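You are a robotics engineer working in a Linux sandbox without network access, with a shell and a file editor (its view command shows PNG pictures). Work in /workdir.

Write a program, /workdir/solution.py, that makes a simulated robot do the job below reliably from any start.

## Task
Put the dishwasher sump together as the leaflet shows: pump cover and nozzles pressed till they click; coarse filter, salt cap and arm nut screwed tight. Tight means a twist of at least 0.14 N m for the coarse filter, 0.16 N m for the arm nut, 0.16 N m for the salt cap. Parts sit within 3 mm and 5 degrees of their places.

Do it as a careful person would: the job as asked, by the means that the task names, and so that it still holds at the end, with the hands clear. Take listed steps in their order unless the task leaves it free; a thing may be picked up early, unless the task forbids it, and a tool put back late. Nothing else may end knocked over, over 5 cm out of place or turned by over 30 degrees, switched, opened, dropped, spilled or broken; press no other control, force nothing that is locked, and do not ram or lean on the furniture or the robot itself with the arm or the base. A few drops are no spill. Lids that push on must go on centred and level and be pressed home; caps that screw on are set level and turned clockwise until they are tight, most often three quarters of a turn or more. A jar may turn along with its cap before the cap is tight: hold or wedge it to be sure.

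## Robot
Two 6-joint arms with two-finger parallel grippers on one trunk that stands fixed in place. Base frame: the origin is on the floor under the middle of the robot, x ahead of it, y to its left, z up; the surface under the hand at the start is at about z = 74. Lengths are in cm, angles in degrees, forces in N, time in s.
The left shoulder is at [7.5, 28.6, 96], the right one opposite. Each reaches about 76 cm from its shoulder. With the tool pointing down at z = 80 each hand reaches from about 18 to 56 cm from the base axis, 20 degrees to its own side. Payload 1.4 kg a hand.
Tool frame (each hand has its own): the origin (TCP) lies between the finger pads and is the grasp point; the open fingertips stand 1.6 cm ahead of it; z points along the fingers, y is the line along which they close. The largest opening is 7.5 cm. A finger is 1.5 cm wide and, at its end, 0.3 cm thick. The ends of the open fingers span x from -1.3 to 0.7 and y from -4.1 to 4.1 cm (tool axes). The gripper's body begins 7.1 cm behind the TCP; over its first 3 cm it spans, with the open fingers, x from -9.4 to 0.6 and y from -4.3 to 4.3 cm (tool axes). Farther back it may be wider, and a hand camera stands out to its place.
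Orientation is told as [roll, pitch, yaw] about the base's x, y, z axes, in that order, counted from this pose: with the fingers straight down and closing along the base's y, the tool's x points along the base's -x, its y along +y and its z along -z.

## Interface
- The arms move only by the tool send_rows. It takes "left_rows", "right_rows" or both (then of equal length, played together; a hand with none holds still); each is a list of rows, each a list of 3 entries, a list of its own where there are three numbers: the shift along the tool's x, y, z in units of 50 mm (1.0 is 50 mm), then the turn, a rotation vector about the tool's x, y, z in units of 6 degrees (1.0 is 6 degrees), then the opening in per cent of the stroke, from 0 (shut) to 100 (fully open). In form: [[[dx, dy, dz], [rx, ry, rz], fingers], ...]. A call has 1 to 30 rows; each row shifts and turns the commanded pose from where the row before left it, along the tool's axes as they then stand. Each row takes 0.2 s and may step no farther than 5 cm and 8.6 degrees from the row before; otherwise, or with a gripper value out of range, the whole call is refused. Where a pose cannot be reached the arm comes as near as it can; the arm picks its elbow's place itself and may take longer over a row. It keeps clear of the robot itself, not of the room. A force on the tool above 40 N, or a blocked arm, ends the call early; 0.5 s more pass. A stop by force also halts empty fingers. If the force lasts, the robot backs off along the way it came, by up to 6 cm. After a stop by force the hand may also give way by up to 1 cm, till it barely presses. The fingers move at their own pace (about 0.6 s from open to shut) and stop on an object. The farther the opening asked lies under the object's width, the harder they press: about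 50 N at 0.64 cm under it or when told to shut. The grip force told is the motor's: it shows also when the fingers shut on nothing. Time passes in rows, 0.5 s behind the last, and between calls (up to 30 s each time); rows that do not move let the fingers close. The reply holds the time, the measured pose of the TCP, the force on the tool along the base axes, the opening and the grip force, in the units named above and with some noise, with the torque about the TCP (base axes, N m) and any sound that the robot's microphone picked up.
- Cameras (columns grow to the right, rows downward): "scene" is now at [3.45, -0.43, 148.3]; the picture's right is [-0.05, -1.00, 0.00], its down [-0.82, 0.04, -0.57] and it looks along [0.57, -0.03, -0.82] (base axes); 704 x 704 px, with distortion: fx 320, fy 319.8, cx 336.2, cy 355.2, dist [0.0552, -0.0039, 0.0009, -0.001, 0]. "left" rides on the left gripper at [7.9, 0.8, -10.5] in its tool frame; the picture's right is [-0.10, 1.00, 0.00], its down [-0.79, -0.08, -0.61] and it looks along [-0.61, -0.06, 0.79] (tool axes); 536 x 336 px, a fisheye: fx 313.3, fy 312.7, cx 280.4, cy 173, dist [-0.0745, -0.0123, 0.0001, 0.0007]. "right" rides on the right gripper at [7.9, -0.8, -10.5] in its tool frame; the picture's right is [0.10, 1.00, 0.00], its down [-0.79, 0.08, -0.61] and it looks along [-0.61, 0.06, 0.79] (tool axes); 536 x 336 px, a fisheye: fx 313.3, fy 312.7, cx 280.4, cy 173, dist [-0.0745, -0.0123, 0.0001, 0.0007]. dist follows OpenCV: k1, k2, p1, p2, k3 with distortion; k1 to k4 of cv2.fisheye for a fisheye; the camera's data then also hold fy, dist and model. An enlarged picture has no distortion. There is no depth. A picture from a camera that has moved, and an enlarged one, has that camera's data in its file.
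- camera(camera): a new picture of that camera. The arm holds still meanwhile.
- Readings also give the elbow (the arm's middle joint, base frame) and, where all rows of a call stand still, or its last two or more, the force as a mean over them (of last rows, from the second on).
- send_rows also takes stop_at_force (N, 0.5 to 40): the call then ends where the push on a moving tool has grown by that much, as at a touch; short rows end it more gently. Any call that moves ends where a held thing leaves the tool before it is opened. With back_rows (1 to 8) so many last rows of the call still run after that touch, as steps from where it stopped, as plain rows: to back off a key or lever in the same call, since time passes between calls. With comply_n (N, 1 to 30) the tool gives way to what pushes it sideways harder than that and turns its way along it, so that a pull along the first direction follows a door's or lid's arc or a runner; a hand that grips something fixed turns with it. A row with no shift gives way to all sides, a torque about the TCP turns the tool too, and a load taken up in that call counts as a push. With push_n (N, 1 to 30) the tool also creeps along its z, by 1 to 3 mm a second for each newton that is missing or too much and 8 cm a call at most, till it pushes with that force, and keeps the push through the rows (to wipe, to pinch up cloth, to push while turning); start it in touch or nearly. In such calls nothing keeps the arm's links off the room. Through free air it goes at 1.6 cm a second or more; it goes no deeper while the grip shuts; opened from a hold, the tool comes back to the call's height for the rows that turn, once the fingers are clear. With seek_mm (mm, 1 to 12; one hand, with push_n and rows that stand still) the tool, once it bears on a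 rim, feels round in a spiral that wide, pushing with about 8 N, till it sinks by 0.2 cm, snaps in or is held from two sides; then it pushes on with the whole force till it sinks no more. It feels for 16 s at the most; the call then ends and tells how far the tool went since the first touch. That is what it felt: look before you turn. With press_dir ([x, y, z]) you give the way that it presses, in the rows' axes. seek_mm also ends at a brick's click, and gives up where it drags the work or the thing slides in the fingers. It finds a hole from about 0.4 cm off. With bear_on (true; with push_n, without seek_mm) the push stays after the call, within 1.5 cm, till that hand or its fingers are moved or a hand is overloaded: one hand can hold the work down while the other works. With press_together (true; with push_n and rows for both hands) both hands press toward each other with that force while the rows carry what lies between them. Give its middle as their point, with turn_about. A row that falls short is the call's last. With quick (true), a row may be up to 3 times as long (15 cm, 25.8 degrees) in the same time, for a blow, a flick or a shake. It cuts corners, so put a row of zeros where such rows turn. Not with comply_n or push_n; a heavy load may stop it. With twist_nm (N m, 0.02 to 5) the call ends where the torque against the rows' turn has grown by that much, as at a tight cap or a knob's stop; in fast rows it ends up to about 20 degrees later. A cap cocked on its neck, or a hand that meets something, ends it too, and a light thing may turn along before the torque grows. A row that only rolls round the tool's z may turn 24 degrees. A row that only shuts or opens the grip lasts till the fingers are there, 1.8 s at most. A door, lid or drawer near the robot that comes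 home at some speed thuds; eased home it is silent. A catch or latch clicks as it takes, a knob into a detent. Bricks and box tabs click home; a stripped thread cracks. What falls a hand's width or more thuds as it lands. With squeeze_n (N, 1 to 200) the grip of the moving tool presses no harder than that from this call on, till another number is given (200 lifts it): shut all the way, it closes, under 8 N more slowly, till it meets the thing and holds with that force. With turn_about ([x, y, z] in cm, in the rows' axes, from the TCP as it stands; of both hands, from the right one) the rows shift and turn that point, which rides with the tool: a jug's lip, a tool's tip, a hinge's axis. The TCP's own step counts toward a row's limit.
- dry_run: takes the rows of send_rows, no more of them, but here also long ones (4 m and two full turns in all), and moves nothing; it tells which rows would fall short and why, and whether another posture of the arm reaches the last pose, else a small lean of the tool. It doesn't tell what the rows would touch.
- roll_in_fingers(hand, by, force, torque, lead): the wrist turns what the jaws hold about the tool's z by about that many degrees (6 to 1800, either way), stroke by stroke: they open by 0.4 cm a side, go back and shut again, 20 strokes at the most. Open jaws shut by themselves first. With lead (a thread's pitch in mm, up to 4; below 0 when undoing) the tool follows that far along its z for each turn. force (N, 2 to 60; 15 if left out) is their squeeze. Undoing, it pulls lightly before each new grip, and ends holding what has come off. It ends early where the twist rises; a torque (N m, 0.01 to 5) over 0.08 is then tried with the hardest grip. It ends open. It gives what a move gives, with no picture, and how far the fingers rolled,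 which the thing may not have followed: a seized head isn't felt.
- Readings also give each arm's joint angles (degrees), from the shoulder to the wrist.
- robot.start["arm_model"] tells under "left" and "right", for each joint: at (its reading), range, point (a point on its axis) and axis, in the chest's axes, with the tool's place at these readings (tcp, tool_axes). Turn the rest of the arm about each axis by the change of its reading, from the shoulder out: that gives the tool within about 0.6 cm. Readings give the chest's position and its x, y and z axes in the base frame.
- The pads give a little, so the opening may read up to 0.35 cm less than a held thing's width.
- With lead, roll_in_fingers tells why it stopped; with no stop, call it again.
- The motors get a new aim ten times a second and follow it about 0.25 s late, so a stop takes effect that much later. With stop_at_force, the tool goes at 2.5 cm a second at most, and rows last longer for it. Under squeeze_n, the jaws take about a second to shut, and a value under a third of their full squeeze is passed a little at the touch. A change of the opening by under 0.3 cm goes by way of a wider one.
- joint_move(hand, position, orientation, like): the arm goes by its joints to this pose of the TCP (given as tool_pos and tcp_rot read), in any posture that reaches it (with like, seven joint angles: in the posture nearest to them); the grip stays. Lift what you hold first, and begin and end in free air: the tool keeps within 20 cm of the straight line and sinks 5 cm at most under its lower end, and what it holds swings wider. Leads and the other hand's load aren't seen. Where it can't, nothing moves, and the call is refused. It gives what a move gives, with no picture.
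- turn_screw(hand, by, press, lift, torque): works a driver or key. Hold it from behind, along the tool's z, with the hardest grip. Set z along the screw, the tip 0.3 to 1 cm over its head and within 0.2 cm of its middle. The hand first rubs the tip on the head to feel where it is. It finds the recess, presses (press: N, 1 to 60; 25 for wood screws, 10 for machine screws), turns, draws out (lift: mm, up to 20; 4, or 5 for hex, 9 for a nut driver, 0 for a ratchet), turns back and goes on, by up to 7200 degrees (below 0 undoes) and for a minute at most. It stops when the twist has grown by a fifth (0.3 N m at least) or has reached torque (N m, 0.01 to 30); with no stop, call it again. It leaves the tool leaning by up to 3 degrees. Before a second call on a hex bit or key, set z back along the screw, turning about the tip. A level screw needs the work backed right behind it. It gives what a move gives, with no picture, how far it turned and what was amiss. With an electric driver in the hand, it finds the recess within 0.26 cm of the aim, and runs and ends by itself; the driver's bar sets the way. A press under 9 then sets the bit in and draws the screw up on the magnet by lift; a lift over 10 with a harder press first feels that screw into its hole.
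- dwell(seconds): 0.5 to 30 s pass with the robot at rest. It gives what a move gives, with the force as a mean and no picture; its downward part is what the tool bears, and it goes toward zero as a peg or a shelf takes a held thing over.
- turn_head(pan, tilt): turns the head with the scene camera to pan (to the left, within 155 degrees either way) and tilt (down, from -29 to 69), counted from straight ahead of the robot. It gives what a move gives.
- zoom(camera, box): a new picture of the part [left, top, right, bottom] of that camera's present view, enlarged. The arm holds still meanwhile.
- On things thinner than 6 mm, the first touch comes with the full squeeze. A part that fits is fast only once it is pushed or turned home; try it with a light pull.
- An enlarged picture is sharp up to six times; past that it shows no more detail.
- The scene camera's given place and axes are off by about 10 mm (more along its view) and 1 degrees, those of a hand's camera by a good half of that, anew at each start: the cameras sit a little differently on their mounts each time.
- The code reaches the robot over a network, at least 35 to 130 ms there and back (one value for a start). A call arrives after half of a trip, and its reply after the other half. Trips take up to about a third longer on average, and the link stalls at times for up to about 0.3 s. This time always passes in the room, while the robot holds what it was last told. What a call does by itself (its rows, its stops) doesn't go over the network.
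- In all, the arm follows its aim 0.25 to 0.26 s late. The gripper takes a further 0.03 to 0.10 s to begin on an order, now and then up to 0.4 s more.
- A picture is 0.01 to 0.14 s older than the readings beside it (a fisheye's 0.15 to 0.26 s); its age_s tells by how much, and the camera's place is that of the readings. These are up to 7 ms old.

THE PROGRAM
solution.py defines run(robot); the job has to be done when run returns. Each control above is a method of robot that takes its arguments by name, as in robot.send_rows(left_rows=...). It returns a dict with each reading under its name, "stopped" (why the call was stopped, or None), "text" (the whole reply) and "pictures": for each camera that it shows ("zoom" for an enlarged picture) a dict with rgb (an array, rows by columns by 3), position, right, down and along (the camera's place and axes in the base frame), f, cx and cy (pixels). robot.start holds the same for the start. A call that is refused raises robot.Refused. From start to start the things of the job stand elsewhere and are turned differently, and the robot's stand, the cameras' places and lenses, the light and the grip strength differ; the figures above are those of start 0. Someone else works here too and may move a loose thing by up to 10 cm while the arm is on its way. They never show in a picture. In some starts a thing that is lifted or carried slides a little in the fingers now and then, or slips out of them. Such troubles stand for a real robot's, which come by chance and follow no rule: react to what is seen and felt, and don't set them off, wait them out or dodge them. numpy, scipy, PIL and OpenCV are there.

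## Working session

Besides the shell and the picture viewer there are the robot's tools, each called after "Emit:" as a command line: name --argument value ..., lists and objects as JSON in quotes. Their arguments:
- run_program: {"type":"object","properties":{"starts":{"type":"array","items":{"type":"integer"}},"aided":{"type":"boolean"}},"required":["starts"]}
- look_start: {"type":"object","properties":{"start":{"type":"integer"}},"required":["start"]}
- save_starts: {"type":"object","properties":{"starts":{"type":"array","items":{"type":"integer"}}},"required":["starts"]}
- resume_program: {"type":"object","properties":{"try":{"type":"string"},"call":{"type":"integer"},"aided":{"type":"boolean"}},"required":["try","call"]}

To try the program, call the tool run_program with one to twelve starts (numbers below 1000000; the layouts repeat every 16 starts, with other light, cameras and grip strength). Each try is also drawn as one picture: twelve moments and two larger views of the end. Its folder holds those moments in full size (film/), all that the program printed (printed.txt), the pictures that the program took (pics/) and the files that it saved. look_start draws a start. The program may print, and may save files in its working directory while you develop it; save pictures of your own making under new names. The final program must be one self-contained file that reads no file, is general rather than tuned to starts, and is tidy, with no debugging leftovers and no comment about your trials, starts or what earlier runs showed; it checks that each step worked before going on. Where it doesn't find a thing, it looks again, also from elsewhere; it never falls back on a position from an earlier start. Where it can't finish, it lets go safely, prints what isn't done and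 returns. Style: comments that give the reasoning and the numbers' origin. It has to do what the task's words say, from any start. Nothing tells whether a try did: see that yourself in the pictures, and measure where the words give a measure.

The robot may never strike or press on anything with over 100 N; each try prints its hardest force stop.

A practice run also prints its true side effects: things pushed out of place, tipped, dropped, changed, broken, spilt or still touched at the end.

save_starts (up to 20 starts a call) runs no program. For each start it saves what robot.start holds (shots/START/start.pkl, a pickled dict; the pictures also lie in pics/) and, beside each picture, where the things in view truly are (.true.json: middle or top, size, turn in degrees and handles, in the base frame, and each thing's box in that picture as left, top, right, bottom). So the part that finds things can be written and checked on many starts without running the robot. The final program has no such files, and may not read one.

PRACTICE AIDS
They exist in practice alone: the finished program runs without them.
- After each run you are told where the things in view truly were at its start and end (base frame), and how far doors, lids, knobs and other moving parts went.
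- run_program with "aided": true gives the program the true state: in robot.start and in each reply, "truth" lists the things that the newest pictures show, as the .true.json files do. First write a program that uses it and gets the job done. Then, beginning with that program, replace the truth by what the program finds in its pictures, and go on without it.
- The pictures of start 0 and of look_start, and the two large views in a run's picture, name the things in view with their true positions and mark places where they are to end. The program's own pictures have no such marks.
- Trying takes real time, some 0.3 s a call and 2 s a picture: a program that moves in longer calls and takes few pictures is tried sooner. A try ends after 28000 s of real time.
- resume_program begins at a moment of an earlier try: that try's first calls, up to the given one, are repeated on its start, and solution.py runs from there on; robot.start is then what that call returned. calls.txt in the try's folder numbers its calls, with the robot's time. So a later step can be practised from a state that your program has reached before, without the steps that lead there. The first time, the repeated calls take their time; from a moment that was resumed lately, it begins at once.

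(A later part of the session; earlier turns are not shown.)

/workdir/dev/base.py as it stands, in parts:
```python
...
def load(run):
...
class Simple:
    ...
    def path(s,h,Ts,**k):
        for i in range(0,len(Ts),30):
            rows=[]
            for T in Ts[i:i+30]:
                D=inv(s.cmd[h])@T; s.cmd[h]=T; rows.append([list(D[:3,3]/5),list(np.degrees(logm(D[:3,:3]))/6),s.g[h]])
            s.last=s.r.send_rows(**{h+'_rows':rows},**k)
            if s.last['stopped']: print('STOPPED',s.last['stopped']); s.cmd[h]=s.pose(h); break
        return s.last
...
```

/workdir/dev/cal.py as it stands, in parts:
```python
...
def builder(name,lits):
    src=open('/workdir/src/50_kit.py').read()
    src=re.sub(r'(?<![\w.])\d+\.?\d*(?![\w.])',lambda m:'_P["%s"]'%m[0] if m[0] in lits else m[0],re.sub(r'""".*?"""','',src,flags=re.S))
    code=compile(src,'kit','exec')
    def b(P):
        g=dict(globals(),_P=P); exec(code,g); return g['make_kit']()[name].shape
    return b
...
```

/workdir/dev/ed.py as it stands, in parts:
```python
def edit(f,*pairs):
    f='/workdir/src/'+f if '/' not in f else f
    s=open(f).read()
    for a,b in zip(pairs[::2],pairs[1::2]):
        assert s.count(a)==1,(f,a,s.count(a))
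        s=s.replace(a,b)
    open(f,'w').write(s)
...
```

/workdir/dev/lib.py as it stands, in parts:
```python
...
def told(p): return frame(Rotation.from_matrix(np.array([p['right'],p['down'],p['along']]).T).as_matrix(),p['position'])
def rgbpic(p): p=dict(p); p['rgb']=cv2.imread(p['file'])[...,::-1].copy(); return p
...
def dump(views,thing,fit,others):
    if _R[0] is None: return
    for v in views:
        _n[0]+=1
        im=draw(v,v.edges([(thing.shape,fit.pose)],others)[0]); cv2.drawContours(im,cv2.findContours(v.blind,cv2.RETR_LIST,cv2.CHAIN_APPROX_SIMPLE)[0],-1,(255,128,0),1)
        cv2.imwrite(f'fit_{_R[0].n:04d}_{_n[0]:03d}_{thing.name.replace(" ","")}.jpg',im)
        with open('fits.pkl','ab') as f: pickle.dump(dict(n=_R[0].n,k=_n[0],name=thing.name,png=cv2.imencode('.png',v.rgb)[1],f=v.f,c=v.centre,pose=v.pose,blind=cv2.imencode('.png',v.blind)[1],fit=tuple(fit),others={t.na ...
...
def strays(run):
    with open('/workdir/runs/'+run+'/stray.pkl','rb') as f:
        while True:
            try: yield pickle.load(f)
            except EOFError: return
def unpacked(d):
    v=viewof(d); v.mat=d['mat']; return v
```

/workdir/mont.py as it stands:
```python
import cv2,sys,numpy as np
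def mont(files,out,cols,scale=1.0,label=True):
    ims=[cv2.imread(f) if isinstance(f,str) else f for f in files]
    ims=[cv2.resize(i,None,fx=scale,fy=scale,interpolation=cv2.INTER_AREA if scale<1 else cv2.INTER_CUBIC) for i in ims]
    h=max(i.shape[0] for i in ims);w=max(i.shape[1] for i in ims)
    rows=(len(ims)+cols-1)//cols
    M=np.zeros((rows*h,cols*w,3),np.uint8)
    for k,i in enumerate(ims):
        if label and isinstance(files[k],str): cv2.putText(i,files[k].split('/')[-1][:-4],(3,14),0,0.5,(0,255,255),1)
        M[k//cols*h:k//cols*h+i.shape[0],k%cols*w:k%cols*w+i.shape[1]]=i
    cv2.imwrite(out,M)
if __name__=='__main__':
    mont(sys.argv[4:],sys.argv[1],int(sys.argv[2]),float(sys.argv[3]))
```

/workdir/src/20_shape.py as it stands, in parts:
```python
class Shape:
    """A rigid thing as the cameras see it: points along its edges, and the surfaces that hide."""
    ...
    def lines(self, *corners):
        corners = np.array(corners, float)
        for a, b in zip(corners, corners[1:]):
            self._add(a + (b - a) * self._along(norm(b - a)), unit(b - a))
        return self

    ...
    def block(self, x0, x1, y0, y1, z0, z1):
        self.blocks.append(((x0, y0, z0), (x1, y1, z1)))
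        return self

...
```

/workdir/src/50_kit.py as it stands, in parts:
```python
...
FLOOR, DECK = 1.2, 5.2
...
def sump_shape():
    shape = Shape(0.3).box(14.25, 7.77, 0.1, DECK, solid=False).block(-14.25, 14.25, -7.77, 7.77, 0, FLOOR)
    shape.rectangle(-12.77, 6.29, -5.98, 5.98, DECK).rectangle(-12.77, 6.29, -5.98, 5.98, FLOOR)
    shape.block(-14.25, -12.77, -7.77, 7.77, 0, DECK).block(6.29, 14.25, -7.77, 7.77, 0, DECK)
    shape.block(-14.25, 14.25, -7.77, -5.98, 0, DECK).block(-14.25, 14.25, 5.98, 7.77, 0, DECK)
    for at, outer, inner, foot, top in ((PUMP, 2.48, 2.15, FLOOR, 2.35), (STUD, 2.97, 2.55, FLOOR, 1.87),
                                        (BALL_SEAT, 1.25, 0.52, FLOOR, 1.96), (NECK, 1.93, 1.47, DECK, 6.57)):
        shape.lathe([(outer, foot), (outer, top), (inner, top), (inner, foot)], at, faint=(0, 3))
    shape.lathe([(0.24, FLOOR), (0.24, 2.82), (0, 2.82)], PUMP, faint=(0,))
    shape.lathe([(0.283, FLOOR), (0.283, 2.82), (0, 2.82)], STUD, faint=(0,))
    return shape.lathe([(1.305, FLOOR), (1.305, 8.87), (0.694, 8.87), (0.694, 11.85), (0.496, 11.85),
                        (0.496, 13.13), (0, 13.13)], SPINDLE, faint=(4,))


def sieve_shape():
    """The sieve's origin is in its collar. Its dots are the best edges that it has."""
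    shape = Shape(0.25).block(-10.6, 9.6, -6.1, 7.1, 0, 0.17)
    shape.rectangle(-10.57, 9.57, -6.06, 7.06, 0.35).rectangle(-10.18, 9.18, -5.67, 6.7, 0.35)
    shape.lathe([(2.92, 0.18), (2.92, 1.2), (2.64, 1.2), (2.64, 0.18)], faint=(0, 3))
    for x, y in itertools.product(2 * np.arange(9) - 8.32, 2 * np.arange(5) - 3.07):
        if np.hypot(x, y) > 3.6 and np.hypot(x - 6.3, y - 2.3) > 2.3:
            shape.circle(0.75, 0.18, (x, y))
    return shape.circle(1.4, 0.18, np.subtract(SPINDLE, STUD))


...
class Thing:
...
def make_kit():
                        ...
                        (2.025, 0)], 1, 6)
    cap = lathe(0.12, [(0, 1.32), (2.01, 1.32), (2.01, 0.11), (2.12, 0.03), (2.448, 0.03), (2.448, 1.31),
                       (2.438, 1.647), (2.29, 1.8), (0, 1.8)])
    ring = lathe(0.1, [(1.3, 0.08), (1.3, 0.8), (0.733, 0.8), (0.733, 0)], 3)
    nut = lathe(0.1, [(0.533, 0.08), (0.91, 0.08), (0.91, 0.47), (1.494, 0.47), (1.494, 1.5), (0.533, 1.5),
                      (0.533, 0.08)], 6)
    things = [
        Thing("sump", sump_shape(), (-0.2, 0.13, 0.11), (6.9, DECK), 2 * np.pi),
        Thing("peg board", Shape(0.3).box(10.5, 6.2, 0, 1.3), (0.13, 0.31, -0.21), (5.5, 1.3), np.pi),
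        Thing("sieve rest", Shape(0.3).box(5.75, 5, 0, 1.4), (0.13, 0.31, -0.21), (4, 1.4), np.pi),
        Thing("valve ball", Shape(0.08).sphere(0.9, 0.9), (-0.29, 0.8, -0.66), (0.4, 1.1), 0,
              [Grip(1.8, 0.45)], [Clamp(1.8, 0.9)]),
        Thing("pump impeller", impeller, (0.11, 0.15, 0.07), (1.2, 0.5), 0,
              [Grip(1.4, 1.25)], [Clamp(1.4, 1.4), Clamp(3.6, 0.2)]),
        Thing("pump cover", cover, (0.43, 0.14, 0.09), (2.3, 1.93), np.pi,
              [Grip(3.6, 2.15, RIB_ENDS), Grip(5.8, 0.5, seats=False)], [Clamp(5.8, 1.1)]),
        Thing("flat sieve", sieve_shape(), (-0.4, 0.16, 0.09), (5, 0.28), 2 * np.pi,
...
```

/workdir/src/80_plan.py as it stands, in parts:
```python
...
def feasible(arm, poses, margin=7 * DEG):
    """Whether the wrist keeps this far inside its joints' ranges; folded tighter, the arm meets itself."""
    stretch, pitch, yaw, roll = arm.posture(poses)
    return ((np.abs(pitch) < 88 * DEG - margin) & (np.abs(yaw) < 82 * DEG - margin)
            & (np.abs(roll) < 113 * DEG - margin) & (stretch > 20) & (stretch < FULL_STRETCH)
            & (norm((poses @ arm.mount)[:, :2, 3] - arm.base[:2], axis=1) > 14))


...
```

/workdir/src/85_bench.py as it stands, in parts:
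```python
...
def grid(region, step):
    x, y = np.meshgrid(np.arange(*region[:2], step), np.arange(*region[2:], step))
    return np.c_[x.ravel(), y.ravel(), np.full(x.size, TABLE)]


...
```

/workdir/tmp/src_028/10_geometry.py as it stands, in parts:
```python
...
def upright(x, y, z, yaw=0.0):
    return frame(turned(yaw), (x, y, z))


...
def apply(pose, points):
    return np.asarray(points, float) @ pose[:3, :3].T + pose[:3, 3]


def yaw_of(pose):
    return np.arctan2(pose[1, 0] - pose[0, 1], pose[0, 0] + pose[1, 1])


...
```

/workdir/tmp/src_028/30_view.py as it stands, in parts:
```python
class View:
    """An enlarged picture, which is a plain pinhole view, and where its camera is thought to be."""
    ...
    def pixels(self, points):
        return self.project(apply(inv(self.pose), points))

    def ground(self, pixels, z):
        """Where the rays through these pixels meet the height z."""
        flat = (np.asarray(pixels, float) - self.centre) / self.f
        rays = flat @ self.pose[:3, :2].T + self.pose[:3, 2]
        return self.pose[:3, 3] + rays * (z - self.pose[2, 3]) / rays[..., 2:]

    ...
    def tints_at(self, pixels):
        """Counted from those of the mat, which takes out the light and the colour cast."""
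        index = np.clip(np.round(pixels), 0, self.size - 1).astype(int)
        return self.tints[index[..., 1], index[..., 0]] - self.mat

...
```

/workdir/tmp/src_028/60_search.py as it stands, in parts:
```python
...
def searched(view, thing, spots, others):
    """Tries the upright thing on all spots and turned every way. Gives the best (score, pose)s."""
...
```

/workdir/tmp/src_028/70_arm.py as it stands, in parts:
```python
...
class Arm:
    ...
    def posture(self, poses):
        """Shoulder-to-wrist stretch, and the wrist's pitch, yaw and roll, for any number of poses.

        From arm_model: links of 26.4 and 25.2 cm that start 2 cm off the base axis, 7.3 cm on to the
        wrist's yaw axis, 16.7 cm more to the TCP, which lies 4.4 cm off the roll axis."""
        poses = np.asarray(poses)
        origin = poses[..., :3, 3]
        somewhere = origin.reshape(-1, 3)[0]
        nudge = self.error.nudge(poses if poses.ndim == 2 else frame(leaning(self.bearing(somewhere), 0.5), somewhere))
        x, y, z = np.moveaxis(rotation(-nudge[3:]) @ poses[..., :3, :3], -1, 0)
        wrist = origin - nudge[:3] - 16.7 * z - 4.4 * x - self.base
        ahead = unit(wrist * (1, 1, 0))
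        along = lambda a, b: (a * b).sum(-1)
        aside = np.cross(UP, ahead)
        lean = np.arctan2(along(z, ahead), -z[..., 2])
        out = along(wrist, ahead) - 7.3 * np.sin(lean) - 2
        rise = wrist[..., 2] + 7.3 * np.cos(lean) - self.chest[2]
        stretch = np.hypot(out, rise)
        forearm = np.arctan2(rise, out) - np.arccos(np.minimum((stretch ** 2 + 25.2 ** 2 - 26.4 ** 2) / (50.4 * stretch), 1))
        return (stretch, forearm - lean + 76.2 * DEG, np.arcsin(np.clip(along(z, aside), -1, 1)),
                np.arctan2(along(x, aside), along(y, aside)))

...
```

View /workdir/tmp/a.jpg

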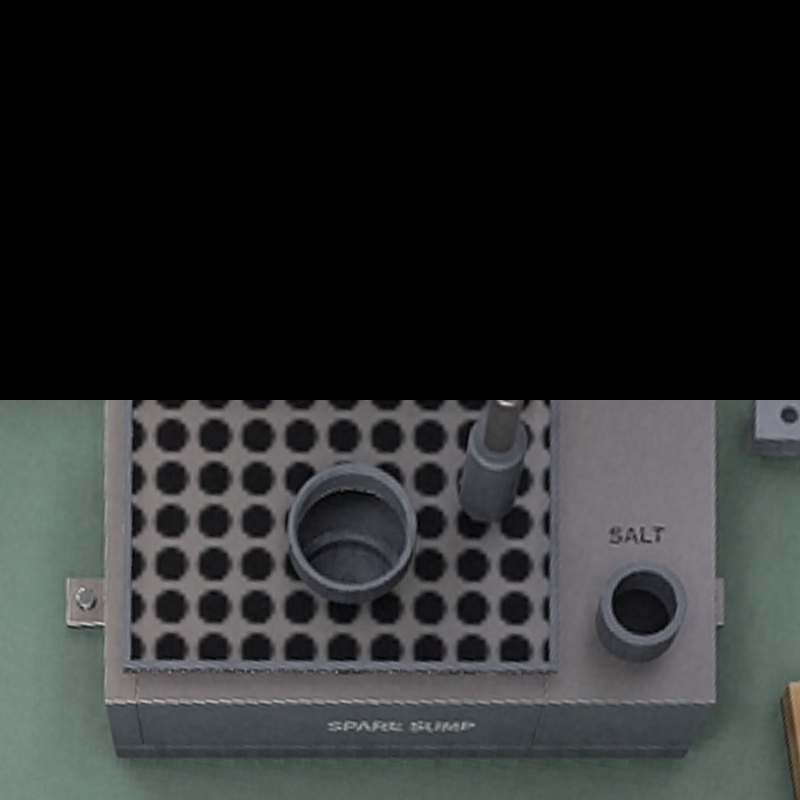

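```bash
cd /workdir && cat > tmp/t6.py <<'E'
import sys; sys.path.insert(0,'/workdir/dev')
from lib import *
V=[]
for run,ns in(('031_start10',{91:'wide',102:'wide'}),('028_start4',{122:'view'})):
    for d in itertools.islice(strays(run),40):
        if d['n'] in ns: V.append((unpacked(d[ns[d['n']]]),d['others']['sump']))
if __name__=='__main__':
    print([v.size for v,_ in V])
    cv2.imwrite('tmp/a.jpg',np.hstack([cv2.resize(v.rgb[...,::-1],(536,536)) for v,_ in V]))
E
python tmp/t6.py
```

```text
[704, 536, 536]
```

View /workdir/tmp/a.jpg

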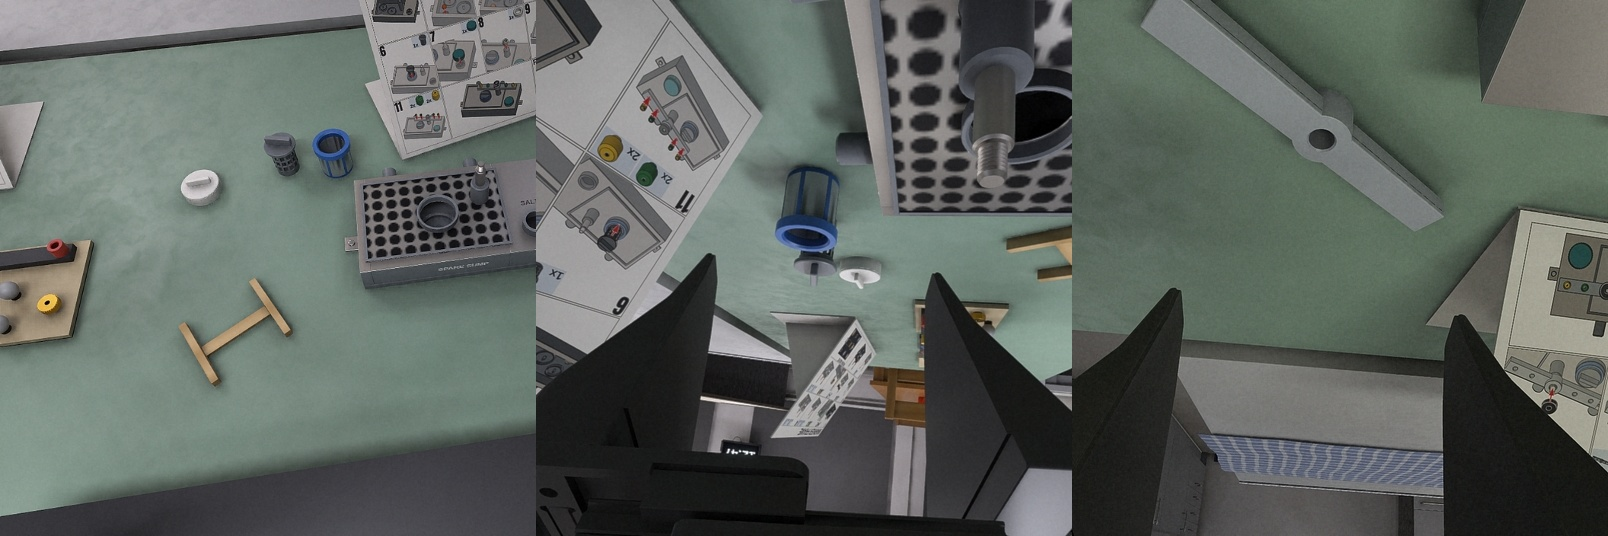

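```bash
cd /workdir && cat > tmp/t7.py <<'E'
import sys; sys.path.insert(0,'/workdir/tmp')
from t6 import *
for (v,S),a,b in zip(V,[(405,158),(226,117),(448,208)],[(361,0),(100,308),(432,380)]):
    k=v.size/536; p=apply(inv(S),v.ground(np.array(a)*k,74.4)); print(p)
    q=np.array([apply(inv(S),v.ground(np.array(b)*k,z)) for z in np.arange(75,110,.1)]); q=q[np.abs(q[:,0]-p[0]).argmin()]; print('  ',q,np.arctan2(q[2]-p[2],q[1]-p[1])/DEG)
v,S=V[1]; print(apply(inv(S),v.ground([(301,133),(301,165),(333,150)],76)))
v,S=V[0]; print(apply(inv(S),v.ground(np.array([(390,168),(470,159)])*704/536,77)))
ims=[]
for i in range(16):
    im=cv2.imread(f'shots/{i}/pics/000_scene.png'); ims.append(im[130:350,200:500])
cv2.imwrite('tmp/a.jpg',np.vstack([np.hstack(ims[i:i+4]) for i in range(0,16,4)]))
E
python tmp/t7.py
```

```text
[-6.25 14.67  0.4 ]
   [-8.83  7.57 35.9 ] 101.30080509852927
[-8.   15.37  0.4 ]
   [-8.06 23.23 15.1 ] 61.86744847610804
[ 6.82 20.09  0.4 ]
   [ 6.81 24.76 11.5 ] 67.1767960154121
[[ -8.34   9.68   2.  ]
 [-12.19  10.39   2.  ]
 [-10.54   7.65   2.  ]]
[[-8.76 10.94  3.  ]
 [ 3.77 10.81  3.  ]]
```

View /workdir/tmp/a.jpg

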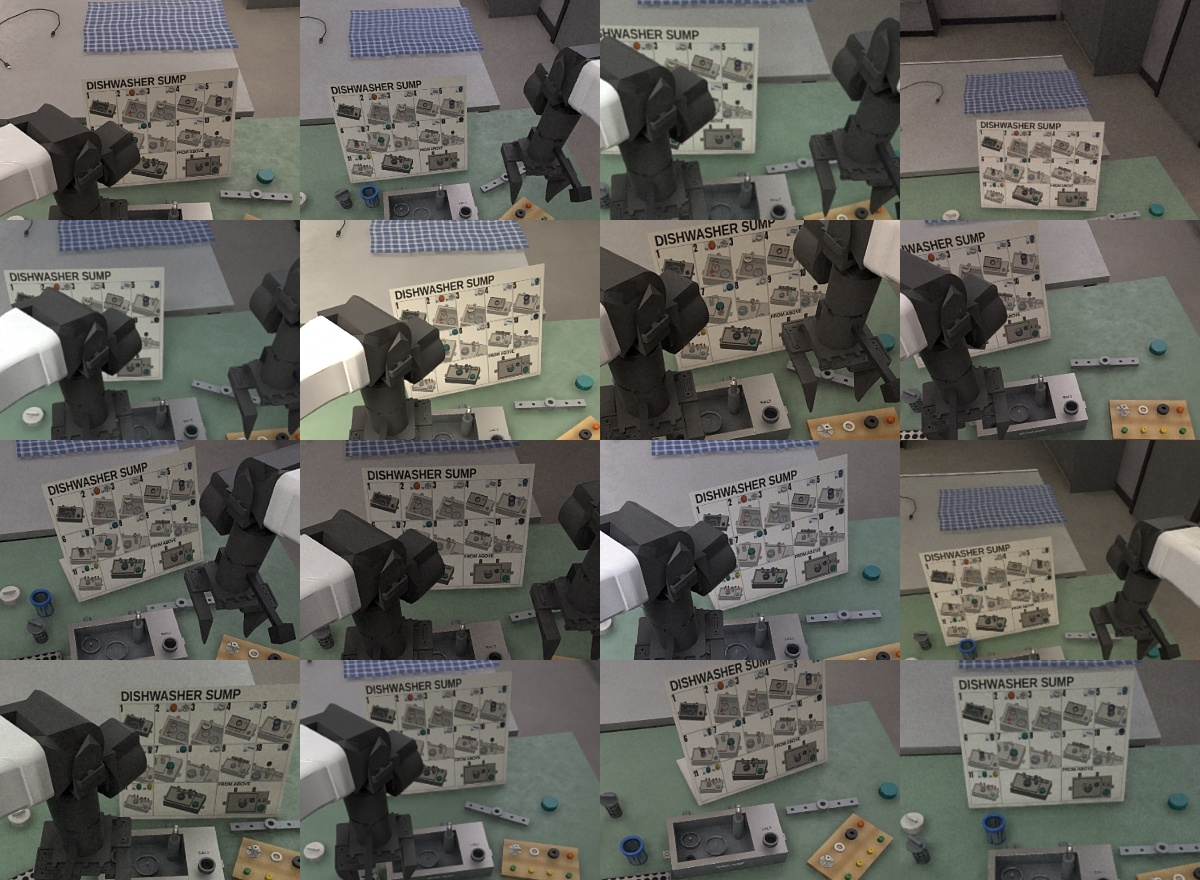

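```bash
cd /workdir && cat > tmp/lf.py <<'E'
import sys; sys.path.insert(0,'/workdir/dev')
from lib import *
def first(run):
    L=load(run); d=pickle.load(open(sorted(glob.glob(run+'/ck_*.pkl'),key=lambda s:int(s.split('_')[-1][:-4]))[0],'rb'))
    p=next(r['pictures']['zoom'] for n,name,k,r in L if name=='zoom' and k['camera']=='scene')
    return View(rgbpic(p),d['eye'])
RUNS=sorted(glob.glob('runs/030_*'))
if __name__=='__main__':
    cv2.imwrite('tmp/a.jpg',np.hstack([first(r).rgb[:400,:,::-1] for r in RUNS[:2]]))
E
python tmp/lf.py
```

```text
(no output)
```

View /workdir/tmp/a.jpg

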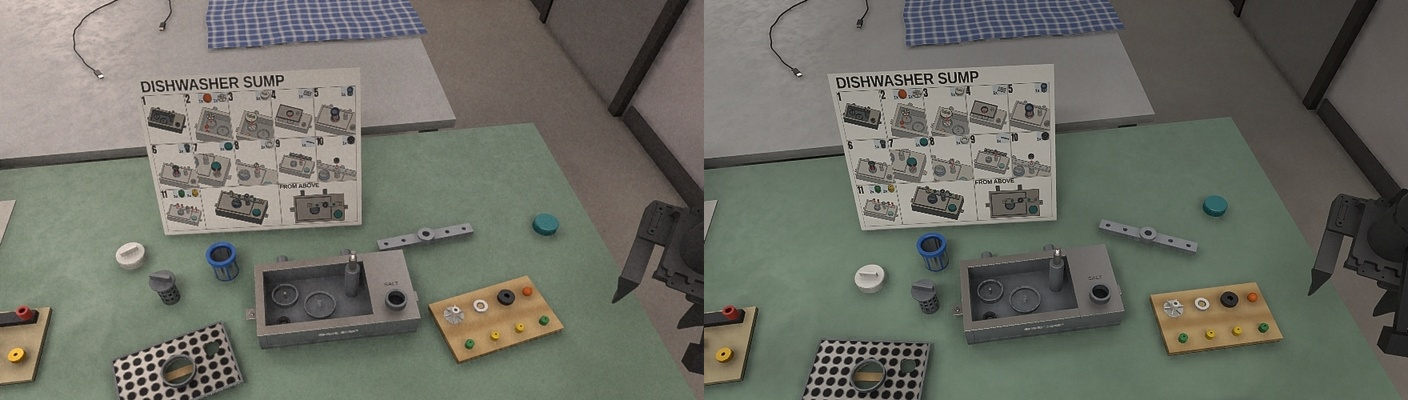

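```bash
cd /workdir && cat > tmp/t7.py <<'E'
import sys; sys.path.insert(0,'/workdir/tmp')
from lf import *
from scipy.optimize import least_squares
for r,c in zip(RUNS,([(165,235),(361,225),(360,68),(133,76)],np.array([(863,230),(1057,220),(1054,64),(827,74)])-(704,0))):
    v=first(r)
    def pts(p): w,d,h=p[3:]; return apply(upright(p[0],p[1],TABLE,p[2]),[(-w,-d,.4),(w,-d,.4),(w,d,h),(-w,d,h)])
    s=least_squares(lambda p:(v.pixels(pts(p))-c).ravel(),[75,0,-1.57,20,8,28]); print(s.x,s.fun)
    P=upright(*s.x[:2],TABLE,s.x[2]); a=np.arange(20)*.314
    print(v.tints_at(v.pixels(apply(P,np.c_[8*np.cos(a),8*np.sin(a),0*a+14]))).mean(0),v.tints_at(v.pixels(apply(P,[(s.x[3]-.5,0,s.x[5]/2),(.5-s.x[3],0,s.x[5]/2)]))))
E
python tmp/t7.py
```

```text
[78.27  2.81 -1.66 20.92  7.74 26.35] [-0.05 -0.5  -0.08  0.51  0.07 -0.66  0.05  0.65]
[0.08 0.1  0.08] [[0.31 0.13 0.08]
 [0.31 0.12 0.07]]
[79.33  4.46 -1.65 20.86  7.22 26.79] [-0.1   0.18 -0.43 -0.15  0.36 -0.1   0.09  0.07]
[0.12 0.11 0.08] [[0.38 0.14 0.08]
 [0.39 0.14 0.08]]
```

```bash
cd /workdir && cat > tmp/e.py <<'E'
import sys; sys.path.insert(0,'/workdir/dev')
from ed import *
edit('50_kit.py','''    shape.block(-14.25, 14.25, -7.77, -5.98, 0, DECK).block(-14.25, 14.25, 5.98, 7.77, 0, DECK)
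''','''    shape.block(-14.25, 14.25, -7.77, -5.98, 0, DECK).block(-14.25, 14.25, 5.98, 7.77, 0, DECK)
    shape.block(-16.6, 16.6, -1.2, 1.2, 0, 0.7)    # the tabs with their bolts
    shape.block(-10.1, -8, 7.77, 11, 0, 3.3).block(2.5, 4.6, 7.77, 11, 0, 3.3)    # the pipe stubs
''','''def sieve_shape():''','''def leaflet_shape():
    """An A3 sheet that leans back at 60 degrees; a flight of steps stands in for it and its prop."""
    shape = Shape(0.5).lines((-21, -7.4, 0.4), (21, -7.4, 0.4), (21, 7.4, 26.3), (-21, 7.4, 26.3), (-21, -7.4, 0.4))
    for share in np.arange(1, 9) / 8:
        shape.block(-20.5, 20.5, 14.8 * share - 8.8, 8, 0, 26 * share)
    return shape


def sieve_shape():''','''        Thing("peg board",''','''        Thing("leaflet", leaflet_shape(), (0.22, 0.12, 0.08), (7, 13.3), 2 * np.pi),
        Thing("peg board",''')
edit('70_arm.py','''        forearm = np.arctan2(rise, out) - np.arccos(np.minimum((stretch ** 2 + 25.2 ** 2 - 26.4 ** 2) / (50.4 * stretch), 1))
''','''        cosine = (stretch ** 2 + 25.2 ** 2 - 26.4 ** 2) / (2 * 25.2 * stretch)
        forearm = np.arctan2(rise, out) - np.arccos(np.clip(cosine, -1, 1))
''')
edit('80_plan.py','axis=1) > 14))','axis=1) > 16))')
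E
python tmp/e.py; cat > tmp/t7.py <<'E'
import sys; sys.path.insert(0,'/workdir/tmp')
from lf import *
K=make_kit(); out={}
for r in RUNS+sorted(glob.glob('runs/031_*')+glob.glob('runs/028_*')):
    L=load(r); p=next(x['pictures']['zoom'] for n,name,k,x in L if name=='zoom' and k['camera']=='scene')
    v=View(rgbpic(p),told(p)); t=time.time()
    f=searched(v,K['leaflet'],grid((60,100,-40,30),.5),[]); print(r,['%.2f %s %d'%(s,P[:2,3].round(),yaw_of(P)/DEG) for s,P in f[:2]],round(time.time()-t,1)); out[int(r.split('start')[1])%16]=f[0][1]
pickle.dump(out,open('tmp/leaflets.pkl','wb'))
E
python tmp/t7.py; cat tmp/p.py
```

```text
runs/030_start114 ['0.72 [75.  3.] 73', '0.63 [99. -3.] 115'] 7.5
runs/030_start116 ['0.86 [80.  5.] -94', '0.86 [80.  5.] -94'] 6.8
runs/030_start117 ['0.74 [ 76. -15.] -77', '0.65 [ 88. -14.] 95'] 6.8
runs/030_start118 ['0.76 [ 73. -20.] 92', '0.51 [99. -6.] 179'] 6.5
runs/030_start119 ['0.69 [92. 14.] 83', '0.64 [100.  -9.] 88'] 6.6
runs/030_start120 ['0.70 [ 76. -16.] -73', '0.69 [99. -7.] 88'] 6.2
runs/030_start121 ['0.77 [ 80. -13.] -94', '0.64 [ 92. -13.] 94'] 6.5
runs/030_start124 ['0.84 [ 87. -19.] 87', '0.81 [ 88. -14.] 86'] 6.5
runs/028_start0 ['0.76 [ 74. -12.] 96', '0.64 [ 89. -21.] 87'] 6.7
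runs/028_start1 ['0.77 [99. -6.] 88', '0.71 [80. -2.] 67'] 6.4
runs/028_start2 ['0.70 [77.  8.] -94', '0.65 [100. -11.] 88'] 4.5
runs/028_start3 ['0.79 [ 79. -12.] -99', '0.62 [101.  -9.] 93'] 4.7
runs/028_start4 ['0.83 [78.  5.] -93', '0.67 [93.  5.] 87'] 5.1
runs/028_start5 ['0.68 [100. -12.] 90', '0.56 [ 85. -16.] -88'] 4.5
runs/028_start6 ['0.78 [ 71. -21.] 92', '0.57 [ 90. -18.] 175'] 4.8
runs/028_start7 ['0.71 [96. -3.] 103', '0.63 [92. 12.] 84'] 4.7
runs/031_start10 ['0.60 [100.  -8.] 94', '0.57 [99. -3.] 94'] 4.5
runs/031_start11 ['0.83 [93. -1.] 93', '0.77 [78. -2.] -88'] 5.1
runs/031_start12 ['0.79 [ 71. -20.] 90', '0.78 [ 70. -20.] -91'] 4.7
runs/031_start13 ['0.60 [ 93. -16.] 62', '0.60 [ 87. -15.] -88'] 4.7
runs/031_start14 ['0.59 [ 89. -20.] 96', '0.57 [ 77. -21.] -71'] 5.1
runs/031_start15 ['0.71 [83. -9.] -90', '0.69 [ 99. -13.] 61'] 7.7
runs/031_start8 ['0.81 [ 80. -17.] -78', '0.65 [ 92. -16.] 93'] 6.6
runs/031_start9 ['0.69 [100. -12.] 83', '0.64 [ 83. -14.] -93'] 6.9
import sys; sys.path.insert(0,'/workdir/dev')
from lib import *
import lib
lib._F[0]=open('/dev/null','w')
def layout(i):
    R=type('R',(),dict(start=pickle.load(open(f'/workdir/shots/{i}/start.pkl','rb')))); J=Job(R); seen={}
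    for f in glob.glob(f'/workdir/shots/{i}/pics/*.true.json'):
        d=json.load(open(f)); d=d if isinstance(d,list) else d.get('things',d)
        for t in d: seen[t['name'],tuple(t['centre'])]=t
    for t in seen.values():
        for k in J.things.values():
            if k.name.rstrip(' 12')==t['name'] and k.pose is None:
                k.pose=upright(*t['centre'][:2],t['foot_top_z'][0],t['yaw']*DEG)@upright(*((.5,-.5,0) if k.name=='flat sieve' else (0,0,0))); break
    J.sump.pose=upright(48.98,-7.23,74,-np.pi/2)
    if i<12:
        P=pickle.load(open(f'/workdir/tmp/lay{i}.pkl','rb'))
        for n,k in J.things.items():
            if n in P and (k.pose is None or 'nozzle ' in n): k.pose=J.sump.pose@inv(P['sump'])@P[n]
    return J
if __name__=='__main__':
  for i in map(int,sys.argv[1:]):
    J=layout(i); t=time.time(); o=[]
    for s in STEPS:
        k=J.things[s.part]; tag=s.part.split()[-1][:3] if s.mate=='sump' and 'filter' not in s.part else s.part[:3]
        if k.pose is None: o.append(tag+':?')
        else:
          for r in range(4):
            try: p,w,place=J.next_move(k,shifted(J.seat_of(s),UP*s.thread),s.thread>0)
            except Mishap as e: o.append(tag+':NONE'); break
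            o.append(f"{tag}:{'' if place is None else 'F' if w is k else 'B('+w.name+')'}{p.arm.side[0]}{p.cost:.0f}/{np.arccos(-p.grasp[2,2])/DEG:.0f}")
            if place is None: break
            w.pose=place
        k.pose=J.seat_of(s); J.loose.remove(k)
        if s.thread and i<2: o.append(str(np.round(np.array(stroke_for(p.arm,k,J.models(k)))/DEG)))
    print(i,*o,round(time.time()-t,1),flush=True)
    if i==0:
        bar=J.things['nozzle arm']; P=bar.pose
        for y in (-80,-40,-20,-5,5,20,40):
            p=planned(J.arms.values(),bar,P@upright(0,0,0,y*DEG),J.models(bar),grips=[Grip(2.45,.4,RIB_SIDES,s*6.55) for s in(-1,1)]); print(y,round(p.cost,1),p.arm and p.arm.side,end='; ')
```

```bash
cd /workdir && wc -l src/* && cat src/60_search.py && cat tmp/t7.py tmp/lf.py
```

```text
    19 src/00_head.txt
    72 src/10_geometry.py
   158 src/20_shape.py
   138 src/30_view.py
   100 src/40_fit.py
   173 src/50_kit.py
    79 src/60_search.py
   264 src/70_arm.py
   178 src/80_plan.py
   194 src/82_stray.py
   187 src/85_bench.py
   209 src/90_hands.py
    87 src/92_finder.py
   337 src/95_job.py
  2195 total


# ----------------------------------------------------------------------------------------------
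# Finding things with the scene camera.
# ----------------------------------------------------------------------------------------------
def zoomed(robot, camera, lens, points):
    """An enlarged picture that holds the points, which are given in the camera's frame."""
    off_axis = np.arctan2(norm(points[:, :2], axis=1), points[:, 2])
    radius = np.tan(np.minimum(off_axis, 1.2)) if camera == "scene" else off_axis
    pixels = unit(points[:, :2]) * lens["f"] * radius[:, None] + (lens["cx"], lens["cy"])
    size = np.array(lens["rgb"].shape[1::-1])
    half = max(np.ptp(pixels, axis=0).max(), size[0] / 6) / 2    # sharp up to six times
    half = np.minimum(half, size / 2)
    middle = np.clip((pixels.min(0) + pixels.max(0)) / 2, half, size - half)
    box = [int(round(side)) for side in (*(middle - half), *(middle + half))]
    return robot.zoom(camera=camera, box=box)["pictures"]["zoom"]


def told_pose(picture):
    axes = np.array([picture["right"], picture["down"], picture["along"]]).T
    return frame(Rotation.from_matrix(axes).as_matrix(), picture["position"])


def corners_of(region):
    return np.array([(x, y, TABLE) for x in region[:2] for y in region[2:]], float)


def cube(centre, half):
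    return centre + half * np.array(list(itertools.product((-1, 1), repeat=3)))


def paint_of(thing):
    """Points at which the upright thing shows its colour: a small ring, and a stricter set."""
    shape, (radius, height) = thing.shape, thing.paint
    angle = np.arange(20) * np.pi / 10
    ring = np.c_[radius * np.cos(angle), radius * np.sin(angle), 0 * angle + height]
    if shape.reach < 5:
        return ring, ring
    # A long thing must show its colour all along its border: the sieve's holes alone have enough
    # edges to match any outline.
    top = shape.hull[np.abs(shape.hull[:, 2] - height) < 0.7]
    return ring, top - 0.5 * np.sign(top) * (1, 1, 0)


def judged(view, thing, pose, others):
    """How well the picture shows the thing standing about as pose (0 to 1), and its better pose."""
    fit = snapped([view], [(thing.shape, np.eye(4))], pose, pose, doubt(0.4, 0.02, 0.2, 6), others)
    colour = view.likeness(thing.colour, view.pixels(apply(fit.pose, paint_of(thing)[1])))
    return fit.quality * colour ** 0.5 * min(1, fit.count / 40), upright(*fit.pose[:3, 3], yaw_of(fit.pose))


def searched(view, thing, spots, others):
    """Tries the upright thing on all spots and turned every way. Gives the best (score, pose)s."""
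    ring, paint = paint_of(thing)
    colour = view.likeness(thing.colour, view.pixels(spots[:, None] + ring))
    spots = spots[np.argsort(-colour)[:min(2500, (colour > max(0.25, 0.6 * colour.max())).sum())]]
    reach, random, tried = thing.shape.reach, np.random.default_rng(0), []
    tiles = np.floor(spots[:, :2] / (12 + 3 * reach)) @ (1, 100)    # within a tile the same edges show
    for tile, yaw in itertools.product(np.unique(tiles), np.arange(0, thing.period + 1e-6, 0.6 / reach)):
        here = spots[tiles == tile]
        colour = view.likeness(thing.colour, view.pixels(here[:, None] + paint[::len(paint) // 25 + 1] @ turned(-yaw)))
        here, colour = here[colour > 0.4], colour[colour > 0.4]
        if not len(here):
            continue
        points, tangents = view.edges([(thing.shape, upright(*here[0], yaw))])
        if len(points) < 12:
            continue
        some = random.permutation(len(points))[:70]
        normals = view.outline(points[some], tangents[some])[1]
        pixels = view.pixels(points[some] + (here - here[0])[:, None])
        scores = view.match(pixels, normals, 5 if reach > 5 else 3) * colour ** 0.5
        tried += [(scores[index], *here[index], yaw) for index in np.argsort(-scores)[:40]]
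    tried, found = np.array(sorted(tried, reverse=True)), []
    while len(tried) and len(found) < 5:
        found.append(judged(view, thing, upright(*tried[0, 1:]), others))
        apart = tried - tried[0]
        tried = tried[(norm(apart[:, 1:3], axis=1) > 0.8 + 0.1 * reach)
                      | (np.abs(wrapped(apart[:, 4], thing.period or 1)) > 0.5)]
    return best_first(found)
import sys; sys.path.insert(0,'/workdir/tmp')
from lf import *
K=make_kit(); out={}
for r in RUNS+sorted(glob.glob('runs/031_*')+glob.glob('runs/028_*')):
    L=load(r); p=next(x['pictures']['zoom'] for n,name,k,x in L if name=='zoom' and k['camera']=='scene')
    v=View(rgbpic(p),told(p)); t=time.time()
    f=searched(v,K['leaflet'],grid((60,100,-40,30),.5),[]); print(r,['%.2f %s %d'%(s,P[:2,3].round(),yaw_of(P)/DEG) for s,P in f[:2]],round(time.time()-t,1)); out[int(r.split('start')[1])%16]=f[0][1]
pickle.dump(out,open('tmp/leaflets.pkl','wb'))
import sys; sys.path.insert(0,'/workdir/dev')
from lib import *
def first(run):
    L=load(run); d=pickle.load(open(sorted(glob.glob(run+'/ck_*.pkl'),key=lambda s:int(s.split('_')[-1][:-4]))[0],'rb'))
    p=next(r['pictures']['zoom'] for n,name,k,r in L if name=='zoom' and k['camera']=='scene')
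    return View(rgbpic(p),d['eye'])
RUNS=sorted(glob.glob('runs/030_*'))
if __name__=='__main__':
    cv2.imwrite('tmp/a.jpg',np.hstack([first(r).rgb[:400,:,::-1] for r in RUNS[:2]]))
```

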